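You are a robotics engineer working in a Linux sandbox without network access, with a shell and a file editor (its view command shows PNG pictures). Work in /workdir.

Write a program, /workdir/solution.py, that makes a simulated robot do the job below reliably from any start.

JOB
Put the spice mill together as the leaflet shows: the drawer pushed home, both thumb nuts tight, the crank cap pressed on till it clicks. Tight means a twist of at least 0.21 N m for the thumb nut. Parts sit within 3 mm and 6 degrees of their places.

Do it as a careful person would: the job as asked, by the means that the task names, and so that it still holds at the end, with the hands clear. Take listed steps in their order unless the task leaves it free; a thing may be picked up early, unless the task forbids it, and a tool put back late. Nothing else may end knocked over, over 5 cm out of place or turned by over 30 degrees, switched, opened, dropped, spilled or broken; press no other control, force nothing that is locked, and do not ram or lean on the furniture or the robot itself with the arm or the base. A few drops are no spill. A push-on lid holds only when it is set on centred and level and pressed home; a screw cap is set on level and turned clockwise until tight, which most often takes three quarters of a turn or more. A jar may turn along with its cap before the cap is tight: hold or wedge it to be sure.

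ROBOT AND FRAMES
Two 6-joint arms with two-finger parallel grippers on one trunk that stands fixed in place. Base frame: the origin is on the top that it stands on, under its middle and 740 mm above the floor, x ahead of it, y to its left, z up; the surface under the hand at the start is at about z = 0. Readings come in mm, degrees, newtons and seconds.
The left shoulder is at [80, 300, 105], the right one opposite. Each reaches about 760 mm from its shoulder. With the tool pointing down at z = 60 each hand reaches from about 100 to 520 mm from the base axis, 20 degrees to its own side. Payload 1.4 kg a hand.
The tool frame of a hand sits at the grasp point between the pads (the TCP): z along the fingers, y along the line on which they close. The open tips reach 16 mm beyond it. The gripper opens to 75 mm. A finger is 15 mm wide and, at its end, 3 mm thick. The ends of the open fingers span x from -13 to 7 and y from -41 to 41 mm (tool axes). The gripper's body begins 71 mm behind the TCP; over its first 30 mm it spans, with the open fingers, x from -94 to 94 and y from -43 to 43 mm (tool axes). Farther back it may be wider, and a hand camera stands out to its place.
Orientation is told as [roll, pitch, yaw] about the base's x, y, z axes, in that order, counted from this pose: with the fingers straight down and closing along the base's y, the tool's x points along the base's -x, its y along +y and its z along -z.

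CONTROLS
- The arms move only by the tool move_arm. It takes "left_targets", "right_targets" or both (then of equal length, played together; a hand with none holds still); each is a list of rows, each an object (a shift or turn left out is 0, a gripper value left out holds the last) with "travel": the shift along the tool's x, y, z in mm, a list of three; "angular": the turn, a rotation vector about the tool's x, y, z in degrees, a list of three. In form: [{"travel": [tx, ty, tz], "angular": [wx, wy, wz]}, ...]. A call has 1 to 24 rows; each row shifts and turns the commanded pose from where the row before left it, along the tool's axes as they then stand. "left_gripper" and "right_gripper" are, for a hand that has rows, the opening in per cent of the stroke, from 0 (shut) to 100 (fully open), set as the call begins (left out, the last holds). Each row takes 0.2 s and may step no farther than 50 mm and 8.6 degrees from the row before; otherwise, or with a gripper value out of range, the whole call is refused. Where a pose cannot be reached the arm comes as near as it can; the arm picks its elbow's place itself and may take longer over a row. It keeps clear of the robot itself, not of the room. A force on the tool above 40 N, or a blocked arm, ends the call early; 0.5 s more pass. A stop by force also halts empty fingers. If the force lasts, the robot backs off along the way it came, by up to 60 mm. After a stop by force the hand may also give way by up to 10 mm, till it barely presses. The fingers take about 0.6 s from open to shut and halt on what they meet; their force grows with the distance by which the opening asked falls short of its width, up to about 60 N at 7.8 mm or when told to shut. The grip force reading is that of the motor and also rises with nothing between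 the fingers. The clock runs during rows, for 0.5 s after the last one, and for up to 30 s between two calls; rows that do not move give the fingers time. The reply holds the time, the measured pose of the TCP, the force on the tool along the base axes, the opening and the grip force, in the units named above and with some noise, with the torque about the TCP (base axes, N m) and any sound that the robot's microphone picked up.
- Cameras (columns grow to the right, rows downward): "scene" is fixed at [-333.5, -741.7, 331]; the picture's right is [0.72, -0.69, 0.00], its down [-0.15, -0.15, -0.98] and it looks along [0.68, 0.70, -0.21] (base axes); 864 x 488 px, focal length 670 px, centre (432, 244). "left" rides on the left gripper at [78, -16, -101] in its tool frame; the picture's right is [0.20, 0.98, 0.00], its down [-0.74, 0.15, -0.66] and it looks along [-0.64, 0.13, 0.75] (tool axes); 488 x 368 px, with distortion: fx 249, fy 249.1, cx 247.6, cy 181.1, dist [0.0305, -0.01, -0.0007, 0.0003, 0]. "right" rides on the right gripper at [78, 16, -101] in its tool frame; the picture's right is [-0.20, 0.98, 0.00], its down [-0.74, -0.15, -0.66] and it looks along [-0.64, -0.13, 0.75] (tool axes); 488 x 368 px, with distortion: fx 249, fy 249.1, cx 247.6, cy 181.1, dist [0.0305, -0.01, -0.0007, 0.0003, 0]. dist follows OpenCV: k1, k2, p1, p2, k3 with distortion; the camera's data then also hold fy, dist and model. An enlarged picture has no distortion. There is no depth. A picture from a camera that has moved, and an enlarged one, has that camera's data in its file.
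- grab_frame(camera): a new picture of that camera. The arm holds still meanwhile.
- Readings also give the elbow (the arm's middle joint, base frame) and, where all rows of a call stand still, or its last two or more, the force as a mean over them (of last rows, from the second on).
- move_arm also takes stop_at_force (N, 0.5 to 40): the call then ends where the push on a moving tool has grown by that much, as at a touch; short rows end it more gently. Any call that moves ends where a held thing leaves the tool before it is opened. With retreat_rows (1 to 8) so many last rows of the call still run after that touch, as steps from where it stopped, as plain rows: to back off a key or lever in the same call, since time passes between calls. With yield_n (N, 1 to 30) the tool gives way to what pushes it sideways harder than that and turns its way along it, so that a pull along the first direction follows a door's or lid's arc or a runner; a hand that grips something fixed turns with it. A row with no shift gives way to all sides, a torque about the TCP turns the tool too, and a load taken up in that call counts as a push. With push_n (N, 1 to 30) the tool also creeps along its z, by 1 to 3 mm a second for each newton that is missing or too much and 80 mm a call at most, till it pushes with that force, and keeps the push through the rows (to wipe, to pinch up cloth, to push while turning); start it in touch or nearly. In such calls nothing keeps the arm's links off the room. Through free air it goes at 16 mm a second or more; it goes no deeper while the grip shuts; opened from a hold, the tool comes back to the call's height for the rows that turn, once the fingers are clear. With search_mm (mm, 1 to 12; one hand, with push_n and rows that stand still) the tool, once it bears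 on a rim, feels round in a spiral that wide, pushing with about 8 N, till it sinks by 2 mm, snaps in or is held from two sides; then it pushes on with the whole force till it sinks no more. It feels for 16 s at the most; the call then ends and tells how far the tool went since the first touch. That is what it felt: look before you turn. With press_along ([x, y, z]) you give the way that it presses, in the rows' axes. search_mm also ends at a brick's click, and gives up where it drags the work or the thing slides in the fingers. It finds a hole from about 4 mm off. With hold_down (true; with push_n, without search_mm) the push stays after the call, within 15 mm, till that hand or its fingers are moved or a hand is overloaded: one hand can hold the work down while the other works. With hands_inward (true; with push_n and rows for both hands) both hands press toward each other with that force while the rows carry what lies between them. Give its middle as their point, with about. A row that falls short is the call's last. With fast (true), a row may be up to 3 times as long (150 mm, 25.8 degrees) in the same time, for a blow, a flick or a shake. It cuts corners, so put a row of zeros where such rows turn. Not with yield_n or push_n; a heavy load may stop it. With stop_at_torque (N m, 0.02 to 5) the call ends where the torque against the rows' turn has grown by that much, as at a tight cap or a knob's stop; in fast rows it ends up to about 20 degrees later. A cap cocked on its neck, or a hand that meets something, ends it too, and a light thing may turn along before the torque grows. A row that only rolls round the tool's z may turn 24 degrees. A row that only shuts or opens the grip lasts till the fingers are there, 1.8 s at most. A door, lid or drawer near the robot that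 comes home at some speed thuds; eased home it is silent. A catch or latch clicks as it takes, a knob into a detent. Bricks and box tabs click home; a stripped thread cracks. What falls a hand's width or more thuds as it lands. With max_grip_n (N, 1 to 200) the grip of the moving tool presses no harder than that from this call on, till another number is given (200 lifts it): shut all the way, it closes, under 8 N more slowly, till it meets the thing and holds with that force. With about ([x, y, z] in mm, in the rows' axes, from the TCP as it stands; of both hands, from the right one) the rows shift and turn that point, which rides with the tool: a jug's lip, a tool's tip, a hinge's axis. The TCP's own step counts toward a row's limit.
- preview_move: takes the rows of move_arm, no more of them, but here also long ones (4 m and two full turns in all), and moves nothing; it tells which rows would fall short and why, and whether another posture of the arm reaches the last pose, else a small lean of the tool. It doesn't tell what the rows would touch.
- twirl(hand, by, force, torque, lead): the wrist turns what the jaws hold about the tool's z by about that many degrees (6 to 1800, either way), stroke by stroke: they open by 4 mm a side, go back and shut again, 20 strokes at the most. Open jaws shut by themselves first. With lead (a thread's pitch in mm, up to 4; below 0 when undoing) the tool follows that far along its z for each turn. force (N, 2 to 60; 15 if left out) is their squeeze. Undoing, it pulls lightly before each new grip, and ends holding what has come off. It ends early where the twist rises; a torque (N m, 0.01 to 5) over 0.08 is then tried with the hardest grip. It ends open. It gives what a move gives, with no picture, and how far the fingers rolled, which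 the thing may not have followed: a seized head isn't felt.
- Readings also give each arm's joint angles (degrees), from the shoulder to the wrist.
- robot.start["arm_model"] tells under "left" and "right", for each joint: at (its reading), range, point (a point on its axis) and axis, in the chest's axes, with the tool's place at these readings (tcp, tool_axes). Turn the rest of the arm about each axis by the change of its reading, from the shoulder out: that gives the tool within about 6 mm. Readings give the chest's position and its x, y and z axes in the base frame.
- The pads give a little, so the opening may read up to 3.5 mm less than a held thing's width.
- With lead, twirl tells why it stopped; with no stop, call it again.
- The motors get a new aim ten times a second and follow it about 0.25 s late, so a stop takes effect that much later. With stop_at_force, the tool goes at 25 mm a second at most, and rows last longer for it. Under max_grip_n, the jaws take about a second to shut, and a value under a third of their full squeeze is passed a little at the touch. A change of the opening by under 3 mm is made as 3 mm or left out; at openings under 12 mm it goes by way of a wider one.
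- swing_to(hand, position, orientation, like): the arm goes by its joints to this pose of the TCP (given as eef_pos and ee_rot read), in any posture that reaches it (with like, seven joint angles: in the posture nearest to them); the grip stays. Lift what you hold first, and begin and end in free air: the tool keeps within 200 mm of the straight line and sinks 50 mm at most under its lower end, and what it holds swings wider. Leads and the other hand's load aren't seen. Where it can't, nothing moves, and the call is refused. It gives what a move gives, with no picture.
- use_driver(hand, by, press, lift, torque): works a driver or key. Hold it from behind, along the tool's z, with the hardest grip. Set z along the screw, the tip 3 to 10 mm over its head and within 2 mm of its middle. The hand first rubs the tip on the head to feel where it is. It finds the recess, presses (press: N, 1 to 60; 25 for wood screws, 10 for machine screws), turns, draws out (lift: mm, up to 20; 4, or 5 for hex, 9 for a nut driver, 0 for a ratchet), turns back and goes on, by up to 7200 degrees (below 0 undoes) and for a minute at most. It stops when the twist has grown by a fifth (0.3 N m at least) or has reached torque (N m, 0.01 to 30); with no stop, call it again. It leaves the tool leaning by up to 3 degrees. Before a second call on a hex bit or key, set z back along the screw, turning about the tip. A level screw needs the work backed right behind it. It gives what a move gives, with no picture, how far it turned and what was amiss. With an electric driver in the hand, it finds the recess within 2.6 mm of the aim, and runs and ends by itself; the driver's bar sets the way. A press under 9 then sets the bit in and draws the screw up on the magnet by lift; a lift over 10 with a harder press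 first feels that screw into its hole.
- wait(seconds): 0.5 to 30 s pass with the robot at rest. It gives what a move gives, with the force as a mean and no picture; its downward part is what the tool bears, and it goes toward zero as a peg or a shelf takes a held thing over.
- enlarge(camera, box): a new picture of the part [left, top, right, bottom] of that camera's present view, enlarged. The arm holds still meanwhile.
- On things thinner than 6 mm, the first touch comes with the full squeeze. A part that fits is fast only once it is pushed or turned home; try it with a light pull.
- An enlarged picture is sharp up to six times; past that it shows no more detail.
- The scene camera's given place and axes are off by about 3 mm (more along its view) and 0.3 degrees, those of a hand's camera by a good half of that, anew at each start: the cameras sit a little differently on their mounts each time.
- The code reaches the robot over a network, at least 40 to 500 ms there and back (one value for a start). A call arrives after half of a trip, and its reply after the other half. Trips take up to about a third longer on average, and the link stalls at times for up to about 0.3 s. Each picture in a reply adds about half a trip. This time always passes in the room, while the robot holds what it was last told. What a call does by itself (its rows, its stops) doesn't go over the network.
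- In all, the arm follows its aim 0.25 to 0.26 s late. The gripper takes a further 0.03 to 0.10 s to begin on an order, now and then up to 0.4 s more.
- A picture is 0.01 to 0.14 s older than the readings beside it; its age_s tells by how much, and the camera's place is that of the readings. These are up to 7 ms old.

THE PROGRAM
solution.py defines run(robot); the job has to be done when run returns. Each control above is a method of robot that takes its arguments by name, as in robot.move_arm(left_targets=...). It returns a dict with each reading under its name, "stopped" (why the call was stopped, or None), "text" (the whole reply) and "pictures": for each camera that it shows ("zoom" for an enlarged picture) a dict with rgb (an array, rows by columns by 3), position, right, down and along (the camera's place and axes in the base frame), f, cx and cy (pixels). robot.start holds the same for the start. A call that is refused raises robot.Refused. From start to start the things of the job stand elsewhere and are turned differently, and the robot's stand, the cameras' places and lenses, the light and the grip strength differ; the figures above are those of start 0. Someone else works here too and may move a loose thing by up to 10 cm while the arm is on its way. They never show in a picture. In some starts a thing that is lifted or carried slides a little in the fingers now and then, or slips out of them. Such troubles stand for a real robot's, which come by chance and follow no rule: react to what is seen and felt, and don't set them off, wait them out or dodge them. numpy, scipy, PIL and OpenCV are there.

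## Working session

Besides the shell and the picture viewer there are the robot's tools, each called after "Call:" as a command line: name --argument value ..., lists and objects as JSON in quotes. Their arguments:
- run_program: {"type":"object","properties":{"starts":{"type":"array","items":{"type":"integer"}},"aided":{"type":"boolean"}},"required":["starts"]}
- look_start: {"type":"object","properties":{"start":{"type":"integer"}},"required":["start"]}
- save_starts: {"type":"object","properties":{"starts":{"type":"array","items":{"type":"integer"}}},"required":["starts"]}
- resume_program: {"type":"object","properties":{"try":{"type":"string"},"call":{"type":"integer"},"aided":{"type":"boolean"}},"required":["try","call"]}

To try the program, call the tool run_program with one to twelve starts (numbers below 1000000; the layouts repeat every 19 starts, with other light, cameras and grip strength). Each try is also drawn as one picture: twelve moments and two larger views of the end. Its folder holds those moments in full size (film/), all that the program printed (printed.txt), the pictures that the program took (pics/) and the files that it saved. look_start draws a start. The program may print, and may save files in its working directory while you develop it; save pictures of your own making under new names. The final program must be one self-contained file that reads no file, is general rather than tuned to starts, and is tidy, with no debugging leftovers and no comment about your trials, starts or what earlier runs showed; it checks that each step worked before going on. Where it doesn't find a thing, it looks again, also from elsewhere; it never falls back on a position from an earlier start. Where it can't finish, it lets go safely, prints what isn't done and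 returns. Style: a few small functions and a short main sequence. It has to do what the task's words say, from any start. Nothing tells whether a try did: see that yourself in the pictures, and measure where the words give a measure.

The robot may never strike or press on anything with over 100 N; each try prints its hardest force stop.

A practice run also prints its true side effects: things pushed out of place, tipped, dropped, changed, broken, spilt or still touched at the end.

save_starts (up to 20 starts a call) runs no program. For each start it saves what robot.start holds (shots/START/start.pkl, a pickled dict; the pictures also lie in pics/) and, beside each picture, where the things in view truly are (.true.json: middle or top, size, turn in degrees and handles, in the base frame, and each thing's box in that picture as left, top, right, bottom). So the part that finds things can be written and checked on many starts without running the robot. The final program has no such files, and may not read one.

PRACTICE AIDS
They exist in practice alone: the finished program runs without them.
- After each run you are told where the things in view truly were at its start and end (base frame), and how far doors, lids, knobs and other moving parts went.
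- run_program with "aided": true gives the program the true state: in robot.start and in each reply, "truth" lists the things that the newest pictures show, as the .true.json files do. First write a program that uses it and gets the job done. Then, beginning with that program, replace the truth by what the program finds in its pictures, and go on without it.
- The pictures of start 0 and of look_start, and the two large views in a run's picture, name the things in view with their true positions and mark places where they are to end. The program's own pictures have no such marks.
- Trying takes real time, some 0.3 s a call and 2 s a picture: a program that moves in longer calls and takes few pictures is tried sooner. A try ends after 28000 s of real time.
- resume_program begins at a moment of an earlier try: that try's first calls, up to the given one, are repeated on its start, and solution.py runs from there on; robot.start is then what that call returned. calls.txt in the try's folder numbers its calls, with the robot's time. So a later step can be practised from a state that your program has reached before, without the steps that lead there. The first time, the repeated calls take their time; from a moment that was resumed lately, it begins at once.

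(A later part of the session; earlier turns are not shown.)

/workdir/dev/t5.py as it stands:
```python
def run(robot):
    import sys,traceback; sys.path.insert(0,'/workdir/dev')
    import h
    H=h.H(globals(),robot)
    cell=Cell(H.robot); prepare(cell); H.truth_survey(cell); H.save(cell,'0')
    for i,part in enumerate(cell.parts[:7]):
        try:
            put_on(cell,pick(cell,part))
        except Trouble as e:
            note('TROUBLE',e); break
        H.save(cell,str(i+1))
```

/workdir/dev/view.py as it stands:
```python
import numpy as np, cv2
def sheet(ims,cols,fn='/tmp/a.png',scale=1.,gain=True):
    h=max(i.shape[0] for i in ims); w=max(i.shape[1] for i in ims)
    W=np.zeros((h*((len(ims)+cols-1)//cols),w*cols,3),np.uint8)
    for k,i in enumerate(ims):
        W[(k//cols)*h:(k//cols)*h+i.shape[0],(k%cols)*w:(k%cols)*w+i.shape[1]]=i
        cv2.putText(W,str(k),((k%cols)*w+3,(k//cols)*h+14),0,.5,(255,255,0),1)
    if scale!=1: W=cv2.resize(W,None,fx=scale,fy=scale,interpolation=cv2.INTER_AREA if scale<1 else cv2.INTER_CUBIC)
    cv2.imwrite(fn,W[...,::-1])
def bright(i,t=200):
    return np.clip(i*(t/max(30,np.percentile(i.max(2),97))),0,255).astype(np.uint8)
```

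```bash
cd /workdir; cat src/40_arm.py src/45_parts.py src/50_cell.py
```

```text
# ---------------------------------------------------------------- arms

DOWN = turn(Y, 180)
UPPER_ARM, FOREARM, ELBOW_BEND, WRIST = 264.0, 252.24, 13.76, 74.0
FLANGE_TO_TCP = shift(44.0, 0, 166.1)
LIMITS = np.array([(-140, 140), (-52, 116), (30, 173), (-87, 87), (-87, 87), (-117, 117)], float)
REST = np.array([0.0, -38, 102, 58, 0, 0])
FRICTION = np.array([0.33, 0.6, 0.3, 0.45, 0.35, 0.4])
STROKE = 75.0


def frames(joints):
    """Frames of shoulder, elbow, wrist, flange and tool, from the foot of the arm."""
    q = np.moveaxis(joints, -1, 0)
    shoulder = turn(Z, q[0]) @ shift(20, 0, 105)
    elbow = shoulder @ turn(Y, q[1]) @ shift(z=UPPER_ARM)
    wrist = elbow @ turn(Y, q[2] - ELBOW_BEND) @ shift(z=FOREARM)
    flange = wrist @ turn(Y, q[3] + ELBOW_BEND) @ shift(z=WRIST)
    return shoulder, elbow, wrist, flange, flange @ turn(X, -q[4]) @ turn(Z, -q[5]) @ FLANGE_TO_TCP


def joints_for(tool):
    """The joint angles for a tool pose given from the foot of the arm; nan where there are none."""
    x, y, z = np.moveaxis((tool @ inverse(FLANGE_TO_TCP))[..., :3, 3], -1, 0)
    heading = np.degrees(np.arctan2(y, x))
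    axes = turn(Z, -heading) @ tool
    pitch = np.arctan2(axes[..., 0, 2], axes[..., 2, 2]) % (2 * np.pi)
    out, up = np.hypot(x, y) - 20 - WRIST * np.sin(pitch), z - 105 - WRIST * np.cos(pitch)
    cosine = (out ** 2 + up ** 2 - UPPER_ARM ** 2 - FOREARM ** 2) / (2 * UPPER_ARM * FOREARM)
    bend = np.arccos(np.where(abs(cosine) < 1, cosine, np.nan))
    lean = np.arctan2(out, up) - np.arctan2(FOREARM * np.sin(bend), UPPER_ARM + FOREARM * cosine)
    rest = np.stack([lean, bend, pitch - lean - bend, np.arcsin(axes[..., 1, 2].clip(-1, 1)),
                     -np.arctan2(axes[..., 1, 0], axes[..., 1, 1])], -1)
    return np.concatenate([heading[..., None], np.degrees(rest) + (0, ELBOW_BEND, -ELBOW_BEND, 0, 0)], -1)


def leeway(joints):
    """Degrees to the nearest joint limit; negative out of reach."""
    return np.nan_to_num(np.minimum(joints - LIMITS[:, 0], LIMITS[:, 1] - joints).min(-1), nan=-99)


def sag(joints):
    """How far the links bend beyond the motors under their weight."""
    q = np.radians(np.moveaxis(joints, -1, 0))
    pitch = q[1] + q[2] + q[3]
    hand = 1.44 * np.sin(pitch)
    forearm = hand + 4.85 * np.sin(q[1] + q[2] - np.radians(ELBOW_BEND))
    sideways = np.sin(q[4]) * np.cos(pitch)
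    return np.stack([0 * hand, 0.04 * (forearm + 8.2 * np.sin(q[1])), 0.07 * forearm, 0.2 * hand,
                     0.2 * sideways + 0.12 * np.tanh(10 * sideways), 0 * hand], -1)


class Arm:
    """One arm: its readings, its calibration, its hand camera and its plain moves."""

    ERROR_SIZES = np.r_[10, 10, 4, 1, 1, 0.1, [2.0] * 6, [1.2] * 3, [0.15] * 3]

    def __init__(self, robot, name):
        self.robot, self.name = robot, name
        side = 1 if name == "left" else -1
        self.foot, self.rest = shift(60, 300 * side, 0), REST + (25 * side, 0, 0, 0, 0, 0)
        self.errors, self.sightings, self.bias = np.zeros(18), [], np.zeros(6)
        self.load, self.in_hand = None, np.eye(4)
        self.note(robot.start)
        self.aim = self.motors
        self.lens = robot.start["pictures"][name]
        self.mount = self.given_mount = inverse(self.foot @ frames(self.motors)[-1]) @ camera_pose(self.lens)

    def note(self, reply):
        pose = shift(*reply[self.name + "_eef_pos"])
        pose[:3, :3] = Rotation.from_euler("xyz", reply[self.name + "_ee_rot"], degrees=True).as_matrix()
        self.motors = joints_for(inverse(self.foot) @ pose @ DOWN)
        self.gap, self.reply = reply[self.name + "_finger_gap"], reply
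        if self.load:
            self.load.pose = self.tool @ self.in_hand

    @property
    def joints(self):
        """The motor angles less the play of the first joint."""
        return self.motors - (0.15 * np.tanh(10 * (self.aim[0] - self.motors[0])), 0, 0, 0, 0, 0)

    def links(self, joints, errors=None):
        errors = self.errors if errors is None else errors
        foot = self.foot @ twist(errors[:6])
        return [foot @ frame for frame in frames(joints + errors[6:12] + sag(joints))]

    @property
    def tool(self):
        return self.links(self.joints)[-1]

    def solve(self, tool):
        joints = joints_for(inverse(self.foot @ twist(self.errors[:6])) @ tool) - self.errors[6:12]
        return joints - sag(joints)

    def learn(self):
        """Fits the errors of the arm and of its camera's mount to the measured camera poses."""
        joints, cameras = (np.array(column) for column in zip(*self.sightings))

        def misses(errors):
            expected = self.links(joints, errors)[-1] @ self.given_mount @ twist(errors[12:])
            miss = untwist(inverse(expected) @ cameras) / (0.6, 0.6, 0.6, 0.12, 0.12, 0.12)
            return np.r_[miss.ravel(), errors / self.ERROR_SIZES]
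        self.errors = least_squares(misses, self.errors, loss="soft_l1", f_scale=2, max_nfev=30).x
        self.mount = self.given_mount @ twist(self.errors[12:])

    def hand(self, tool):
        """The fingers and the palm as bodies."""
        fingers = [Body(shape, tool @ shift(y=side * self.gap / 2)) for shape, side in zip(FINGERS, (1, -1))]
        return fingers + [Body(PALM, tool)]

    def bodies(self, joints):
        links = self.links(joints)
        return [Body(shape, frame) for shape, frame in zip(LIMBS, links)] + self.hand(links[-1])

    def picture(self, target=None, radius=0.0):
        """A view from the hand camera: the whole picture, or the part round a target, enlarged."""
        camera = self.tool @ self.mount
        if target is None:
            picture = self.robot.grab_frame(camera=self.name)["pictures"][self.name]
        else:
            lens = self.lens
            size, (x, y, depth) = np.array(lens["rgb"].shape[1::-1]), apply(inverse(camera), target)
            half = size / 2 * np.clip(2 * lens["f"] * radius / max(depth, 1) / size[1], 1 / 6, 0.95)
            middle = np.clip(np.array([x, y]) / max(depth, 1) * lens["f"] + (lens["cx"], lens["cy"]), half, size - half)
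            corners = [int(value) for value in np.r_[middle - half, middle + half]]
            picture = self.robot.enlarge(camera=self.name, box=corners)["pictures"]["zoom"]
        return View(picture, camera, self.hand(self.tool))

    def play(self, path, opening=None, **options):
        """Commands the joint angles of the path, one per row, after setting the opening (mm)."""
        poses = frames(np.array([self.aim, *path]))[-1]
        steps = untwist(inverse(poses[:-1]) @ poses[1:])
        rows = [{"travel": step[:3].tolist(), "angular": step[3:].tolist()} for step in steps]
        for first in range(0, len(rows), 24):
            orders = {self.name + "_targets": rows[first:first + 24]}
            if opening is not None and first == 0:
                orders[self.name + "_gripper"] = float(np.clip(100 * opening / STROKE, 0, 100))
            reply = self.robot.move_arm(**orders, **options)
            self.aim = np.array(path[:first + 24][-1])
            self.note(reply)
            if reply["stopped"] or "out of reach" in reply["text"]:
                self.aim = self.motors
                raise Trouble(f"the {self.name} arm stopped: {reply['stopped'] or 'out of reach'}")

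    def glide(self, *waypoints, pace=1.0):
        """Goes through the waypoints on straight lines in joint space."""
        path = [self.aim]
        for goal in waypoints:
            line = np.linspace(path[-1], goal, 41)
            poses = frames(line)[-1]
            steps = untwist(inverse(poses[:-1]) @ poses[1:])
            rows = 40 * max(length(steps[:, :3]).max() / 45, length(steps[:, 3:]).max() / 8) / pace
            path += list(np.linspace(path[-1], goal, int(rows) + 2)[1:])
        self.play(path[1:])

    def line(self, *tools, step=10.0, opening=None):
        """Goes through the poses on straight lines, each joint led by as much as its friction holds it back."""
        poses = [self.tool]
        for tool in tools:
            start, way = poses[-1], untwist(inverse(poses[-1]) @ tool)
            rows = int(max(length(way[:3]), 3 * length(way[3:])) / step) + 1
            poses += [start @ twist(way * (k + 1) / rows) for k in range(rows)]
        path = self.solve(np.array(poses))
        if leeway(path[1:]).min() < -1:
            raise Trouble(f"the {self.name} arm cannot reach that far")
        path = path[1:] + FRICTION * np.tanh(np.diff(path, axis=0) / 0.1) + self.bias
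        self.play([(self.aim + path[0]) / 2, *path], opening)

    def reach(self, tool, tolerance=1.0, tries=3):
        """Goes straight to the pose through free air, and nudges till it is there."""
        for _ in range(tries):
            self.line(tool)
            self.bias = (self.bias + 0.4 * (self.solve(tool) - self.joints)).clip(-1, 1)
            miss = untwist(inverse(tool) @ self.tool)
            if length(miss[:3]) < tolerance and length(miss[3:]) < tolerance:
                return

    def reset_aim(self, joints):
        """Commands these joint angles outright, so that the aim is known exactly."""
        pose = self.foot @ frames(joints)[-1] @ DOWN
        angles = Rotation.from_matrix(pose[:3, :3]).as_euler("xyz", degrees=True)
        self.aim = joints
        self.note(self.robot.swing_to(hand=self.name, position=pose[:3, 3].tolist(), orientation=angles.tolist()))

    def grip(self, opening):
        self.play([self.aim] * 2, opening)


# ---------------------------------------------------------------- parts

def pinches(width, z0, z1, place=np.eye(4), merit=0.0):
    """Tool poses that pinch a strip from z0 to z1 of the place's axis, with their widths and merits."""
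    pitches = np.arange(0, 181, 6)
    if z1 - z0 > 16:
        heights, spots = np.linspace(z0 + 5, z1 - 6, int((z1 - z0) / 12) + 1)[:, None] + 0 * pitches, shift(3, 0, -5)
    else:
        heights = (z0 + z1) / 2 + np.outer((0, 2, 3.5, 5), 2 * np.cos(np.radians(pitches)).clip(-0.5, 0.5))
        spots = shift([-1.5, 2.5], 0, [-11.5, -6])
    tools = combine(shift(z=heights) @ turn(Y, -pitches), DOWN, turn(Z, [0, 180]), spots)
    x, _, z = np.moveaxis(apply(inverse(tools), np.arange(z0, z1, 0.5)[:, None] * UP), -1, 0)
    touch = 0.5 * ((x < 4.5) & (x > np.interp(z, FINGER_Z, FINGER_BACK) + 2) & (abs(z) < 14.5)).sum(1)
    tools, touch = place @ tools[touch >= 3], touch[touch >= 3]
    side_view = 1 - abs(tools[:, 2, :3] @ (0.61, 0, -0.79))
    return tools, np.full(len(tools), float(width)), merit + 3 * np.log(touch.clip(0, 14)) + 2 * side_view


class Part(Body):
    """A part of the mill: how it may be held, and where and how it goes on.

    seat is its place in the mill's frame, and it comes there from the direction way. At each of the
    gates, so many mm before its seat, it meets a guide. It may be let go up to drop mm above its seat.
    """

    def __init__(self, name, shape, folds, strips, seat, gates, drop=0, way=UP):
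        super().__init__(shape, None)
        self.name, self.seat, self.gates, self.drop, self.way = name, shift(*seat), gates, drop, np.array(way)
        self.spins, self.placed = turn(Z, np.arange(folds) * 360 / folds), False
        self.grasps, self.widths, self.merits = (np.concatenate(column) for column in zip(*strips))


def parts_list():
    """The parts in the leaflet's order."""
    knob, across = shift(z=25.8) @ turn(Y, -90), turn(Z, 90)
    return [
        Part("drawer", DRAWER, 1, [*(pinches(56.4, 8, 35.5, shift(16) @ turn(Z, yaw)) for yaw in (0, 180)),
                                   *(pinches(9.8, 20, 35.5, shift(-0.7, y) @ turn(Z, yaw), -2)
                                     for y, yaw in ((-17, 90), (17, 270))),
                                   *(pinches(17.4, 22, 35, knob @ turn(Z, yaw)) for yaw in (150, 180, 210))],
             (-52, 0, 13), [(87, "mill")], drop=48, way=(-1, 0, 0)),
        Part("bush", BUSH, 24, [pinches(24, 8, 17)], (0, 0, 64), [(8, "mill")]),
        Part("shaft", SHAFT, 24, [pinches(8, 40, 90)], (0, 0, 67), [(14, "bush")]),
        Part("burr", BURR, 2, [*(pinches(58, 8, 38, turn(Z, yaw)) for yaw in range(0, 180, 15)),
                               pinches(22, 0, 8, shift(y=-53) @ across, -2)],
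             (0, 0, 72), [(127, None), (103, "mill")], drop=24),
        Part("hopper", HOPPER, 24, [pinches(50.6, 8, 48)], (0, 0, 104), [(95, None), (6, "burr")]),
        *(Part("pillar", PILLAR, 24, [pinches(16, 10, 66)], (0, y, 80), [(95, "mill")], drop=12) for y in RODS),
        Part("bridge", BRIDGE, 2, [pinches(22, 0, 8, shift(y=y) @ across, -abs(y) / 20) for y in (-26, -13, 0, 13)],
             (0, 0, 152), [(47, "shaft"), (23, "mill")]),
        *(Part("nut", NUT, 24, [pinches(28, 4, 14)], (0, y, 160), [(15, "mill")]) for y in RODS),
        Part("spacer", SPACER, 24, [pinches(18, 0, 14)], (0, 0, 160), [(39, "shaft")]),
        Part("ring", RING, 24, [pinches(34, 0, 9)], (0, 0, 174), [(25, "shaft")]),
        Part("crank", CRANK, 1, [pinches(22, 0, 8, turn(Z, yaw)) for yaw in (90, 270)], (0, 0, 183), [(16, "shaft")]),
        Part("cap", CAP, 24, [pinches(20, 0, 13)], (0, 0, 191), [(8, "shaft")])]


# ---------------------------------------------------------------- keeping clear

def finger_spheres():
    rows = []
    for z in (14.9, 11, 7, 2, -4, -11, -20, -30, -42):
        radius, back = max(1.5, 0.62 * np.interp(z, FINGER_Z, FINGER_THICK)), np.interp(z, FINGER_Z, FINGER_BACK)
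        count = int((6 - back) / max(3.5, 1.6 * radius)) + 1
        rows += [(x, radius, z, radius) for x in np.linspace(6 - 0.7 * radius, back + 0.9 * radius, count)]
    return np.array(rows)


FINGER_SPHERES = finger_spheres()
HAND_SPHERES = np.array([
    *FINGER_SPHERES, *(FINGER_SPHERES * (1, -1, 1, 1)),
    *((x, y, -63.5, 6.5) for x in np.linspace(-91, 2, 9) for y in np.linspace(-39, 39, 8)),
    *((x, y, -82, 19) for x in np.linspace(-80, -9, 4) for y in (-28, 0, 28)),
    *((-44, 0, z, 37) for z in (-105, -130, -155, -180)), (-85, 0, -100, 24)])
JAW_SIDES = np.r_[np.repeat((0.5, -0.5), len(FINGER_SPHERES)), np.zeros(len(HAND_SPHERES) - 2 * len(FINGER_SPHERES))]


def hand_spheres(arm, gaps, cargo):
    """Centres in the tool frame, for each gap, and radii that cover the hand, its camera and its cargo."""
    camera = apply(arm.mount, (0, 0, -10))
    centres = HAND_SPHERES[:, :3] + np.multiply.outer(np.outer(gaps, JAW_SIDES), (0, 1, 0))
    rest = np.r_[np.linspace((-16, 0, -121), camera, 8), cargo]
    return (np.concatenate([centres, np.broadcast_to(rest, (len(gaps), *rest.shape))], 1),
            np.r_[HAND_SPHERES[:, 3], [11] * 7, 23, np.full(len(cargo), 2.0)])


def link_spheres(links):
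    """Centres and radii that cover base, upper arm, forearm and wrist."""
    shoulder, elbow, wrist, flange, _ = links
    spots = [(shoulder, (-20, 0, -60), 50), (shoulder, (0, 0, 0), 50),
             *((elbow, (0, 0, z), 40) for z in (-220, -176, -132, -88, -44)), (elbow, (0, 0, 0), 50),
             *((wrist, (x, 0, z), 38) for x, z in ((-52, -215), (-44, -175), (-33, -130), (-22, -85), (-11, -42))),
             (wrist, (0, 0, 0), 45), (flange, (-66, 0, 0), 46)]
    return np.stack([apply(frame, spot) for frame, spot, _ in spots], -2), np.array([r for *_, r in spots], float)


def clearance(arm, joints, gaps, bodies, cargo=np.zeros((0, 3)), enough=12.0):
    """The room, up to enough mm, that the arm has at each row of joints; negative on a collision."""
    room = np.full(len(joints), -99.0)
    within = leeway(joints) >= 0
    if not within.any():
        return room
    links = arm.links(joints[within])
    centres, radii = hand_spheres(arm, np.broadcast_to(gaps, len(joints))[within], cargo)
    hand, (limbs, limb_radii) = apply(links[-1], centres), link_spheres(links)
    coarse = (radii > 15) | (np.arange(len(radii)) % 9 == 0)
    least = (length(hand[:, coarse, None] - limbs[:, None, :10]) - radii[coarse, None] - limb_radii[:10]).min((1, 2)) - 9
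    points, radii = np.concatenate([hand, limbs[:, 4:]], 1), np.r_[radii, limb_radii[4:] + 5]
    least = np.minimum(least, (points[..., 2] - radii).min(1))
    for body in bodies:
        near = (least > -3) & (body.distance(links[-1][:, :3, 3], 0) < 450)
        if near.any():
            least[near] = np.minimum(least[near], (body.distance(points[near], radii + enough) - radii).min(1))
    room[within] = least.clip(None, enough)
    return room


class Cell:
    """Both arms and all that is known to stand round them."""

    def __init__(self, robot):
        self.arms = [Arm(robot, name) for name in ("left", "right")]
        self.mill, self.backdrop, self.unseen = Body(MILL, None), Body(BACKDROP, None), Body(UNSEEN, np.eye(4))
        self.boards = [Body(BURR_BOARD, None), Body(PARTS_BOARD, None)]
        self.parts = parts_list()

    def other(self, arm):
        return self.arms[arm is self.arms[0]]

    def occluders(self, *without):
        return [body for body in (self.mill, *self.boards, *self.parts) if body.pose is not None and body not in without]

    def things(self, *without):
        keep_out = [body for body in (self.backdrop, self.unseen, Body(STAND, np.eye(4))) if body.pose is not None]
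        return self.occluders(*without) + keep_out

    def around(self, arm, *without):
        """All that this arm may run into."""
        other = self.other(arm)
        return self.things(arm.load, *without) + other.bodies(other.joints)

    def when_alone(self, arm, *without):
        """All that this arm may run into once the other one is parked."""
        other = self.other(arm)
        return self.things(*without) + other.bodies(other.rest)[:2]

    def move_mill(self, motion):
        for body in [self.mill, *(part for part in self.parts if part.placed)]:
            body.pose = motion @ body.pose

    def route(self, arm, goal):
        """Waypoints from the arm's aim to the goal that keep clear of everything."""
        bodies = self.around(arm)
        cargo = apply(arm.in_hand, arm.load.shape.cloud(6)) if arm.load else np.zeros((0, 3))

        def room(joints):
            return clearance(arm, joints, arm.gap, bodies, cargo)

        def is_clear(*waypoints):
            path = np.concatenate([np.linspace(a, b, int(abs(b - a).max() / 2) + 2)
                                   for a, b in zip(waypoints, waypoints[1:])])
            tools = frames(path)[-1][:, :3, 3]
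            needed = np.minimum(np.minimum(ends[0] - 1 + length(tools - tools[0]) / 10,
                                           ends[1] - 1 + length(tools - tools[-1]) / 10), 11)
            return all((room(path[k::4]) >= needed[k::4]).all() for k in range(min(4, len(path))))

        start = arm.aim.clip(*LIMITS.T)
        ends = room(np.array([start, goal])).clip(None, 3)
        if is_clear(start, goal):
            return [goal]
        tucked = [np.r_[end[0], REST[1:4], end[4:]] for end in (start, goal)]
        mix = RANDOM.random((300, 1))
        vias = start * mix + goal * (1 - mix) + RANDOM.normal(size=(300, 6)) * 14 - (0, 14, 6, 0, 0, 0)
        vias = vias[room(vias) > 11]
        vias = vias[np.argsort(abs(vias - start).max(1) + abs(vias - goal).max(1))]
        raised = [end - (0, 12, 4, 4, 0, 0) for end in (start, goal)]
        for waypoints in [*([via] for via in vias[:30:2]), raised, tucked, [raised[0], *tucked, raised[1]],
                          *([raised[0], via, raised[1]] for via in vias[:40]), *([via] for via in vias[30:])]:
            if is_clear(start, *waypoints, goal):
                return [*waypoints, goal]
        raise Trouble(f"the {arm.name} arm finds no clear way")

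    def travel(self, arm, goal):
        arm.glide(*self.route(arm, goal), pace=0.7 if arm.load else 1.0)

    def park(self, arm):
        if abs(arm.rest - arm.aim).max() > 1:
            self.travel(arm, arm.rest)

    def viewpoints(self, arm, target, distances, count=6000):
        """Joint angles and camera places that have the target in the free part of the picture."""
        spread = RANDOM.uniform(-1, 1, (7, count))
        tools = turn(Z, 180 * spread[0]) @ turn(Y, 80 * abs(spread[1])) @ DOWN @ turn(Z, 180 * spread[2])
        sight = unit(np.c_[0.2 * spread[3], -0.38 + 0.1 * spread[4], np.ones(count)])
        spots = apply(arm.mount, sight * np.interp(spread[5], (-1, 1), distances)[:, None])
        tools[:, :3, 3] = target - (tools[:, :3, :3] @ spots[..., None])[..., 0]
        joints = arm.solve(tools)
        within = leeway(joints) > 3
        return joints[within], (tools[within] @ arm.mount)[:, :3, 3]

    def look_from(self, arm, target, distances, merit, spare=10.0, keep_off=()):
        """Takes the arm to the clear viewpoint that has the most merit(directions to the eye)."""
        joints, eyes = self.viewpoints(arm, target, distances)
        order = np.argsort(abs(joints - arm.aim).max(1) / 250 - merit(unit(eyes - target)))
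        bodies = self.around(arm)
        for batch in np.array_split(order, len(order) // 40 + 1):
            for i in batch[clearance(arm, joints[batch], arm.gap, [*bodies, *keep_off], enough=spare + 1) > spare]:
                if not any(body.hides(eyes[i], target[None], 3.0)[0] and body.distance(target[None])[0] > 3
                           for body in bodies + arm.bodies(joints[i])[:3]):
                    try:
                        route = self.route(arm, joints[i])
                    except Trouble:
                        continue
                    return arm.glide(*route)
        raise Trouble(f"the {arm.name} arm finds no place to look from")
```

```bash
cd /workdir; cat src/60_calibrate.py src/70_plan.py 
```

```text
# ---------------------------------------------------------------- calibration

def rise(arm):
    """Lifts the hand straight up, tilting it as far as the wrist needs, and shuts the fingers."""
    path = [arm.solve(shift(z=h) @ twist((0, 0, 0, *(-0.3 * h * frames(arm.aim)[0][:3, 1])), arm.tool[:3, 3]) @ arm.tool)
            for h in np.linspace(25, 125, 5)]
    arm.play(path)
    arm.reset_aim(path[-1])
    arm.grip(0)


def top_view(view, height, low, high, scale):
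    """The picture laid on a level plane: its colours, their points, and where the camera sees it."""
    points = np.stack([*np.meshgrid(*(np.arange(a, b, scale) for a, b in zip(low, high)), indexing="ij")], -1)
    points = np.dstack([points, np.full(points.shape[:2], height)])
    return cv2.remap(view.rgb, view.project(points).astype(np.float32), None, cv2.INTER_LINEAR), points


def sight_mill(view, pose, reach):
    """Fits the mill body in one view from a rough pose. Gives the score and the fitted pose."""
    body = Body(MILL, pose)
    rolls = [twist(np.r_[0, 0, 0, roll * unit(body.middle - view.eye)], view.eye) for roll in (0, -2.5, 2.5, -5, 5)]
    starts = [(*slide(view, [Body(MILL, roll @ pose)], reach), roll) for roll in rolls[:1 if reach < 20 else 5]]
    _, slid, roll = max(starts, key=lambda start: start[0])
    pose = slid @ roll @ pose
    fit = Fit([view], [Body(MILL, pose)], apply(pose, MILL.middle), (15, 4), 5)
    return fit.score, fit.motion @ pose


def mill_guesses(view):
    """Poses of the mill body under the largest green patches of the view."""
    colours, points = top_view(view, DECK, (150, -450), (560, 450), 4)
    red, green, blue = np.moveaxis(colours + 4.0, -1, 0)
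    share = cv2.blur(((green > 1.17 * red) & (green > 0.85 * blue) & (blue > 0.9 * red)) * 1.0, (35, 31))
    for _ in range(3):
        best = np.unravel_index(share.argmax(), share.shape)
        if share[best] < 0.3:
            return
        plateau = (share > 0.93 * share[best]) & (length(points - points[best]) < 90)
        share[length(points - points[best]) < 90] = 0
        yield shift(*points[plateau].mean(0)[:2])


def find_mill(cell):
    for arm, y in [(arm, y) for y in (0, -150, 150) for arm in cell.arms]:
        cell.look_from(arm, np.array([370.0, y, DECK]), (330, 420), lambda way: way[:, 2], spare=25)
        view = arm.picture()
        for guess in mill_guesses(view):
            for yaw in (0, -15, 15, -30, 30):
                score, pose = sight_mill(view, guess @ turn(Z, yaw), 24)
                if score > 0.45:
                    centre = apply(pose, (0, 0, DECK))
                    centre = view.eye + (centre - view.eye) * (DECK - view.eye[2]) / (centre[2] - view.eye[2])
                    cell.mill = Body(MILL, shift(*centre[:2]) @ turn(Z, np.degrees(np.arctan2(pose[1, 0], pose[0, 0]))))
                    cell.backdrop.pose = cell.mill.pose
                    return
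    raise Trouble("the mill body is not to be seen")


def calibrate(cell, arm, wanted=8):
    """Learns the arm's errors from views of the mill body out of many directions."""
    middle, ways = apply(cell.mill.pose, (-10, 0, 80)), []

    def novelty(way):
        return np.min([angle_between(way, old) / 40 for old in ways] + [1 + way[:, 2]], 0)

    for _ in range(2 * wanted):
        known = len(arm.sightings) > 1
        cell.look_from(arm, middle, (230, 330) if known else (290, 380), novelty, spare=12 if known else 25)
        view = arm.picture(middle, 105 if known else 135)
        ways.append(unit(view.eye - middle))
        score, pose = sight_mill(view, cell.mill.pose, 14 if known else 44)
        if score > 0.45:
            arm.sightings.append((arm.joints, cell.mill.pose @ inverse(pose) @ view.pose))
            arm.learn()
        if len(arm.sightings) == wanted:
            return
    raise Trouble(f"the {arm.name} arm could not be calibrated")


def square_up(cell):
    """Moves the mill's pose, and all that is measured from it, till the arms' feet are where they belong."""
    for _ in range(3):
        left, right = (arm.foot[:3, 3] + arm.errors[:3] for arm in cell.arms)
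        x, y, _ = (left + right) / 2
        motion = shift(60) @ turn(Z, np.degrees(np.arctan2(*(left - right)[:2]))) @ shift(-x, -y)
        cell.mill.pose = cell.backdrop.pose = motion @ cell.mill.pose
        for arm in cell.arms:
            arm.sightings = [(joints, motion @ camera) for joints, camera in arm.sightings]
            arm.learn()


def prepare(cell):
    for arm in cell.arms:
        rise(arm)
    find_mill(cell)
    for arm in cell.arms:
        calibrate(cell, arm)
        cell.park(arm)
    square_up(cell)


# ---------------------------------------------------------------- planning

BACK, LIFT, SLACK, HOVER = shift(z=-45), shift(z=[22, 45]), 14.0, 10.0


def rate(arm, stations, bodies, spare=0.0):
    """How comfortably the arm takes each candidate through the stations (tool poses, gaps); -inf if not."""
    room, margin = np.full((2, len(stations[0][0])), 99.0)
    for tools, _ in stations:
        margin = np.minimum(margin, leeway(arm.solve(tools)) - 2)
    for tools, gaps in stations:
        alive = np.minimum(room, margin) > spare
        room[alive] = np.minimum(room[alive], clearance(arm, arm.solve(tools[alive]), gaps[alive], bodies, enough=4))
    stretch = length(stations[0][0][:, :3, 3] - arm.foot[:3, 3]) / 150
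    ratings = 3 * np.sqrt(abs(room - spare)) + margin.clip(0, 15) / 5 - stretch
    return np.where(np.minimum(room, margin) > spare, ratings, -np.inf)


def opened(widths):
    return np.minimum(widths + SLACK, STROKE)


def rate_picks(cell, arm, part, carry):
    """The rating and the best tool pose of each grasp, for taking the part through the motions of carry."""
    tools, widths = combine(part.pose, part.spins, part.grasps), np.tile(part.widths, len(part.spins))
    stations = [(tools, opened(widths) + 2), (tools, widths + 4), (tools @ shift(z=-20), opened(widths) + 4),
                (tools @ BACK, opened(widths) + 10)]
    ratings = rate(arm, stations, cell.when_alone(arm))
    good = np.isfinite(ratings)
    carried = rate(arm, [(motion @ tools[good], widths[good] + 6) for motion in carry], cell.when_alone(arm, part))
    ratings[good] = np.minimum(ratings[good], carried)
    ratings, tools = ratings.reshape(len(part.spins), -1), tools.reshape(len(part.spins), -1, 4, 4)
    return ratings.max(0) + part.merits, tools[ratings.argmax(0), np.arange(len(part.grasps))]


def on_way(cell, part, distance):
    """The pose of the part so far before its seat."""
    return cell.mill.pose @ part.seat @ shift(*np.multiply.outer(part.way, distance))


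def way_in(cell, part, drop):
    """Poses of the part from where its approach begins to where it is let go."""
    first = part.gates[0][0] + HOVER
    return on_way(cell, part, np.linspace(first, drop, int((first - drop) / 30) + 2))


def rate_placings(cell, arm, part, grasps, widths, spare=0.0):
    """The rating of each grasp for putting the part on, with the best spin of the part and the best drop."""
    drops, widths = np.arange(0, part.drop + 1, 12), np.tile(widths, len(part.spins))
    ratings = []
    for drop in drops:
        way = [combine(pose, part.spins, grasps) for pose in way_in(cell, part, drop)]
        stations = [(way[-1], opened(widths) - 4), *((tools, widths) for tools in way), (way[-1] @ BACK, opened(widths) - 4)]
        ratings.append(rate(arm, stations, cell.when_alone(arm, part), spare) - drop / 8)
    ratings = np.reshape(ratings, (-1, len(grasps)))
    drop, spin = np.divmod(ratings.argmax(0), len(part.spins))
    return ratings.max(0), part.spins[spin], drops[drop]
```

```bash
cd /workdir; cat src/80_handle.py; cat dev/truth.py dev/build.py dev/why.py; ls src
```

```text
# ---------------------------------------------------------------- handling

def refit(cell, views, part, spread, doubt, centre=None):
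    """Fits a part in the views and gives the score."""
    others = cell.occluders(part)
    fit = Fit(views, [part], part.middle if centre is None else centre, spread, doubt, others)
    note("fit", part.name, fit.score, untwist(shift(*-part.middle) @ fit.motion @ shift(*part.middle)), views=views, part=part, fit=fit, others=others)
    part.pose = fit.motion @ part.pose
    return fit.score


def sight(cell, arm, part, spread, doubt):
    """Finds the part, within doubt mm of where it should be, in a close-up. Gives the score."""
    view = arm.picture(part.middle, 0.5 * part.shape.size + doubt + 6)
    reach = int(doubt * view.focal[0] / length(part.middle - view.eye))
    slid = slide(view, [part], reach, cell.occluders(part))[1]
    note("slid", apply(slid, part.middle) - part.middle)
    part.pose = shift(*apply(slid, part.middle) - part.middle) @ part.pose
    return refit(cell, [view], part, spread, 1.5)


def check_hold(cell, arm):
    """Measures how the part lies in the hand."""
    score = sight(cell, arm, arm.load, (1.5, 3), 4)
    arm.in_hand = inverse(arm.tool) @ arm.load.pose
    return score


def take(cell, arm, part, tool, width):
    """Looks at the part from just behind the grasp, and pinches it."""
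    grasp = inverse(part.pose) @ tool
    cell.travel(arm, arm.solve(tool @ BACK))
    arm.line(tool @ shift(z=-35), opening=opened(width))
    sight(cell, arm, part, (2.5, 1.5), 8)
    arm.reach(part.pose @ grasp @ shift(z=-25), tries=1)
    arm.reach(part.pose @ grasp)
    note("at grasp", untwist(inverse(part.pose @ grasp) @ arm.tool))
    arm.grip(width - 10)
    note("gripped", arm.gap, width, arm.reply[arm.name + "_finger_force"], untwist(inverse(part.pose @ grasp) @ arm.tool))
    if abs(arm.gap + 1.5 - width) > 4:
        raise Trouble(f"the {part.name} is not between the fingers")
    arm.load, arm.in_hand = part, inverse(arm.tool) @ part.pose
    arm.in_hand[1, 3] = inverse(grasp)[1, 3]


def pick(cell, part):
    options = []
    for arm in cell.arms:
        ratings, tools = rate_picks(cell, arm, part, LIFT)
        good = np.isfinite(ratings)
        if good.any():
            ratings[good] += rate_placings(cell, arm, part, part.grasps[good], part.widths[good])[0]
            best = ratings.argmax()
            options.append((ratings[best], arm, tools[best], part.widths[best]))
    rating, arm, tool, width = max(options, key=lambda option: option[0])
    note("pick", part.name, arm.name, rating, tool[:3, 2], tool[2, 0])
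    if not np.isfinite(rating):
        raise Trouble("no direct way")
    cell.park(cell.other(arm))
    take(cell, arm, part, tool, width)
    arm.line(LIFT[-1] @ arm.tool)
    check_hold(cell, arm)
    return arm


def nose(cell, part, distance):
    """Where the leading end of the part is, so far before its seat."""
    return apply(on_way(cell, part, distance), part.shape.high * (part.way < 0))


def watch(cell, arm, target, tools):
    """Brings the other hand's camera to where it sees the target from the side, across this hand's view."""
    own = unit((arm.tool @ arm.mount)[:3, 3] - target)
    keep_off = [body for tool in tools for body in arm.bodies(arm.solve(tool))[2:]]
    cell.look_from(cell.other(arm), target, (150, 240), lambda way: -abs(way @ own) - abs(way[:, 2] - 0.3), keep_off=keep_off)


def mill_views(cell, target):
    """Views of the target from both hands, each set right by the mill, whose pose is brought up to date."""
    views = [arm.picture(target, 62) for arm in cell.arms]
    fixed = [cell.mill, *(part for part in cell.parts if part.placed and part.name in ("burr", "bridge", "pillar"))]
    others = cell.occluders(*fixed)
    fit = Fit(views, fixed, target, (2, 2, 0.01, 0.01, 0.01, 1), 3, others)
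    note("mill", fit.score, untwist(shift(*-target) @ fit.motion @ shift(*target)))
    cell.move_mill(fit.motion)
    for view in views:
        fit = Fit([view], fixed, target, (1.0, 0.2), 2, others)
        note("anchor", fit.score, untwist(shift(*-target) @ fit.motion @ shift(*target)))
        view.pose = inverse(fit.motion) @ view.pose
    return views


def line_up(cell, arm, distance, guide):
    """Measures the held part and its guide. Gives the guide's offset from where it belongs."""
    part = arm.load
    views = mill_views(cell, nose(cell, part, distance))
    refit(cell, views, part, (2, 2), 3)
    arm.in_hand = inverse(arm.tool) @ part.pose
    if guide is None:
        return np.eye(4)
    refit(cell, views, guide, (0.5, 1), 2, guide.pose[:3, 3])
    target = nose(cell, part, distance)
    return shift(*(apply(guide.pose, (0, 0, target[2] - guide.pose[2, 3])) - target)[:2])


def thread(cell, arm, spin, distance, guide):
    """Lines the held part up before its guide and passes it on."""
    part, offset = arm.load, np.eye(4)

    def tool(before):
        return offset @ on_way(cell, part, distance + before) @ spin @ inverse(arm.in_hand)

    def miss():
        lead = part.shape.high * (part.way < 0)
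        return apply(inverse(offset @ on_way(cell, part, distance)) @ part.pose, lead) - lead

    arm.reach(tool(8), tries=1)
    for _ in range(3):
        offset = line_up(cell, arm, distance, guide)
        note("miss", miss(), offset[:2, 3], untwist(inverse(on_way(cell, part, 0) @ spin) @ part.pose)[3:])
        if length(np.cross(miss(), part.way)) < 0.6 and miss() @ part.way < 5:
            break
        arm.reach(tool(3), 0.6)
    arm.line(tool(-7), step=3)
    note("pushed", miss(), arm.reply[arm.name + "_force"])
    if miss() @ part.way > -3:
        down = -arm.tool[2, :3]
        arm.play([arm.aim] * 2, push_n=8, search_mm=4, press_along=down.tolist())
        note("searched", miss(), arm.reply["text"][-300:])
        arm.aim = arm.motors


def let_go(arm):
    arm.load = None
    arm.grip(min(arm.gap + 11, STROKE))
    arm.line(arm.tool @ BACK, step=15)


def put_on(cell, arm):
    part = arm.load
    rating, spin, drop = (column[0] for column in rate_placings(cell, arm, part, inverse(arm.in_hand)[None], [arm.gap + 1.5], -1.5))
    note("place", rating, drop)
    if not np.isfinite(rating):
        raise Trouble("cannot place")
    way = way_in(cell, part, drop) @ spin @ inverse(arm.in_hand)
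    cell.travel(arm, arm.solve(way[0]))
    watch(cell, arm, nose(cell, part, part.gates[-1][0]), [*way, way[-1] @ BACK])
    for distance, name in part.gates:
        if name:
            thread(cell, arm, spin, distance, next((p for p in cell.parts if p.name == name), None))
    arm.line(on_way(cell, part, drop - 2.5) @ spin @ inverse(arm.in_hand), step=8)
    note("seated", untwist(inverse(on_way(cell, part, 0) @ spin) @ part.pose), arm.reply[arm.name + "_force"])
    let_go(arm)
    part.pose = on_way(cell, part, drop * (part.way[2] == 0)) @ spin
    refit(cell, mill_views(cell, part.middle), part, (1.5, 1.5), 3)
    part.placed = True
    note("result", untwist(inverse(on_way(cell, part, 0) @ spin) @ part.pose))
    if distance_to_go(cell, part) > 2:
        push_home(cell, part)


def distance_to_go(cell, part):
    return (inverse(on_way(cell, part, 0)) @ part.pose)[:3, 3] @ part.way


def shove(cell, part, carry):
    """Pinches a part that is on the mill, takes it through the motions and lets it go."""
    options = [(*rate_picks(cell, arm, part, carry), arm) for arm in cell.arms]
    ratings, tools, arm = max(options, key=lambda option: option[0].max())
    note("shove", part.name, arm.name, ratings.max(), tools[ratings.argmax()][:3, 2])
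    if not np.isfinite(ratings.max()):
        raise Trouble(f"no hand can get at the {part.name}")
    cell.park(cell.other(arm))
    take(cell, arm, part, tools[ratings.argmax()], part.widths[ratings.argmax()])
    arm.line(*carry @ arm.tool, step=8)
    note("shoved", untwist(inverse(on_way(cell, part, 0)) @ part.pose), arm.reply[arm.name + "_force"])
    let_go(arm)
    return arm


def push_home(cell, part):
    way = cell.mill.pose[:3, :3] @ part.way
    arm = shove(cell, part, shift(*np.outer(-way, np.linspace(0, distance_to_go(cell, part) + 2.5, 3)[1:])))
    sight(cell, arm, part, (2, 1), 4)
    note("result", untwist(inverse(on_way(cell, part, 0)) @ part.pose))
import json,pickle,numpy as np
NAMES={'spice drawer':'drawer','brass bush':'bush','burr shaft':'shaft','ring burr':'burr','copper hopper':'hopper','black pillar':'pillar','bridge bar':'bridge','thumb nut':'nut','white spacer':'spacer','red grind ring':'ring','mill crank':'crank','red crank cap':'cap'}
def shots(s):
    th={}
    for c in ['scene','left','right']:
        for t in json.load(open(f'/workdir/shots/{s}/pics/000_{c}.true.json'))['things']:
            if 'size' in t: th[(t['name'],tuple(t['centre']))]=t
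    return list(th.values())
def pose_of(L,t,shape):
    n=NAMES.get(t['name']); yaw=t['yaw']+{'drawer':90,'burr':90,'bridge':90,'crank':90}.get(n,0)
    R=L.turn(L.Z,yaw)@L.turn(L.X,180 if t['tilt']>170 else 0)
    return L.shift(*t['centre'])@R@L.shift(*-shape.middle)
def seed(L,cell,truth,W=np.eye(4)):
    for t in truth:
        if 'board' in t['name']:
            cell.boards['parts' in t['name']].pose=W@L.shift(*t['centre'][:2])@L.turn(L.Z,t['yaw']+90)
        elif t['name'] in NAMES:
            free=[p for p in cell.parts if p.name==NAMES[t['name']] and p.pose is None]
            if free: free[0].pose=W@pose_of(L,t,free[0].shape); free[0].t=t
import glob,sys
src=''.join(open(f).read() for f in sorted(glob.glob('/workdir/src/*.py')))
open('/workdir/dev/lib.py','w').write(src)
if len(sys.argv)>1:
    extra='' if sys.argv[1]=='final' else '\n\n'+open(sys.argv[1]).read()
    open('/workdir/solution.py','w').write(src+extra)
print(src.count('\n'),'lines')
import sys,time,pickle; sys.path.insert(0,'/workdir/dev')
from lib import *; import lib as L, truth, dbg
np.set_printoptions(linewidth=200)
def offline(S,state=None):
    class R: start=pickle.load(open(f'/workdir/shots/{S%19}/start.pkl','rb'))
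    cell=Cell(R); cell.unseen.pose=None
    if state is None:
        cell.mill.pose=cell.backdrop.pose=shift(*dbg.MILLXY[S%19]); truth.seed(L,cell,truth.shots(S%19))
        for a in cell.arms: a.aim=a.motors=a.rest; a.gap=0
    else:
        st=pickle.load(open(state,'rb')); cell.mill.pose=cell.backdrop.pose=st['mill']
        for b,p in zip(cell.boards,st['boards']): b.pose=p
        for p,d in zip(cell.parts,st['parts']): p.pose,p.placed=d['pose'],d['placed']
        for a,d in zip(cell.arms,st['arms']): vars(a).update(d); a.load=None if d['load'] is None else cell.parts[d['load']]
    return cell
def nm(b):
    if b is None: return 'self'
    return getattr(b,'name',None) or ([k for k,v in vars(L).items() if v is b.shape]+['otherarm'])[0]
def explain(arm,st,bodies):
    alive=np.all([leeway(arm.solve(t))>2 for t,_ in st],0); print(' ',arm.name,'ik',[int((leeway(arm.solve(t))>2).sum()) for t,_ in st],alive.sum(),'of',len(alive))
    for k,(t,g) in enumerate(st):
        bad={}
        for b in [None]+bodies:
            r=clearance(arm,arm.solve(t[alive]),g[alive],[b] if b else [])
            if (r<=0).sum()>bad.get('self',0): bad[nm(b)]=int((r<=0).sum())
        alive[alive]=clearance(arm,arm.solve(t[alive]),g[alive],bodies)>0
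        print('    ',k,bad,alive.sum())
    return alive
def why_place(cell,arm,p,sel=slice(None),drop=0):
    way=[combine(pose,p.spins,p.grasps[sel]) for pose in way_in(cell,p,drop)]; w=np.tile(p.widths[sel],len(p.spins))
    return explain(arm,[(way[-1],opened(w)-4),*((t,w) for t in way),(way[-1]@BACK,opened(w)-4)],cell.when_alone(arm,p))
def why_pick(cell,arm,p,sel=slice(None)):
    t=combine(p.pose,p.spins,p.grasps[sel]); w=np.tile(p.widths[sel],len(p.spins))
    return explain(arm,[(t,opened(w)+2),(t,w+4),(t@shift(z=-20),opened(w)+4),(t@BACK,opened(w)+10)],cell.when_alone(arm))
10_geometry.py
20_models.py
30_vision.py
40_arm.py
45_parts.py
50_cell.py
60_calibrate.py
70_plan.py
80_handle.py
```

```bash
cd /workdir; cat dev/dbg.py; cat dev/cat.py; python3 dev/build.py dev/t5.py
```

```text
import numpy as np, cv2, pickle, time
from view import *
np.set_printoptions(precision=2,suppress=True,linewidth=170)
def overlay(L,view,bodies,scale=1,others=(),col=(255,0,255),im=None):
    if im is None:
        im=bright(view.rgb); im=cv2.resize(im,None,fx=scale,fy=scale,interpolation=cv2.INTER_CUBIC)
    for b in bodies:
        i=view.edges(b.shape,b.pose,[o for o in list(bodies)+list(others) if o is not b])
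        if len(i):
            for u in (view.project(L.apply(b.pose,b.shape.points[i]))+.5)*scale-.5: 
                x,y=int(round(u[0])),int(round(u[1]))
                if 0<=x<im.shape[1] and 0<=y<im.shape[0]: im[y,x]=col
    return im
def up(view,im):
    return np.ascontiguousarray(im[::-1,::-1]) if view.pose[2,1]>0 else im
def label(im,t):
    im=np.ascontiguousarray(im); cv2.putText(im,t,(3,im.shape[0]-6),0,.45,(255,255,0),1); return im
MILLXY={s:((337.5 if s<2 else 387.5),y) for s,y in enumerate([10,110,110,-40,10,110,10,10,-190,-190,-190,60,60,-90,-40,110,110,10,110])}
def startno():
    import os
    return int(os.getcwd().split('start')[-1].split('_')[0])
class Spy:
    "forwards calls, keeps the newest truth"
    def __init__(s,robot): s.r=robot; s.start=robot.start; s.Refused=robot.Refused; s.truth=[]; s.calls=0; s.texts=open('texts.txt','w'); s.take(robot.start)
    def take(s,rep):
        new=[t for t in rep.get('truth',[]) if 'size' in t]
        for t in new:
            same=[o for o in s.truth if o['name']==t['name']]
            two=t['name'] in('thumb nut','black pillar')
            if same and (not two or len(same)==2 or min(np.linalg.norm(np.subtract(o['centre'],t['centre'])) for o in same)<5):
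                s.truth.remove(min(same,key=lambda o:np.linalg.norm(np.subtract(o['centre'],t['centre']))))
            s.truth.append(t)
    def __getattr__(s,n):
        f=getattr(s.r,n)
        def g(**k):
            r=f(**k); s.calls+=1; s.take(r); s.texts.write(f'{s.calls} {n} '+str({a:b for a,b in k.items() if 'targets' not in a})+' '+r['text'].replace('\n',' | ')+'\n'); s.texts.flush(); return r
        return g
def to_mine(L,cell):
    x,y=MILLXY[startno()%19]
    return cell.mill.pose@L.inverse(L.shift(x,y))
import sys,glob,cv2; sys.path.insert(0,'/workdir/dev')
from view import sheet
fs=[f for a in sys.argv[2:] for f in sorted(glob.glob(a))]; ims=[]
for f in fs:
    i=cv2.imread(f)[...,::-1].copy(); cv2.putText(i,f.split('/')[-1],(20,14),0,.5,(255,255,0),1); ims.append(i)
sheet(ims,int(sys.argv[1]))
1149 lines
```

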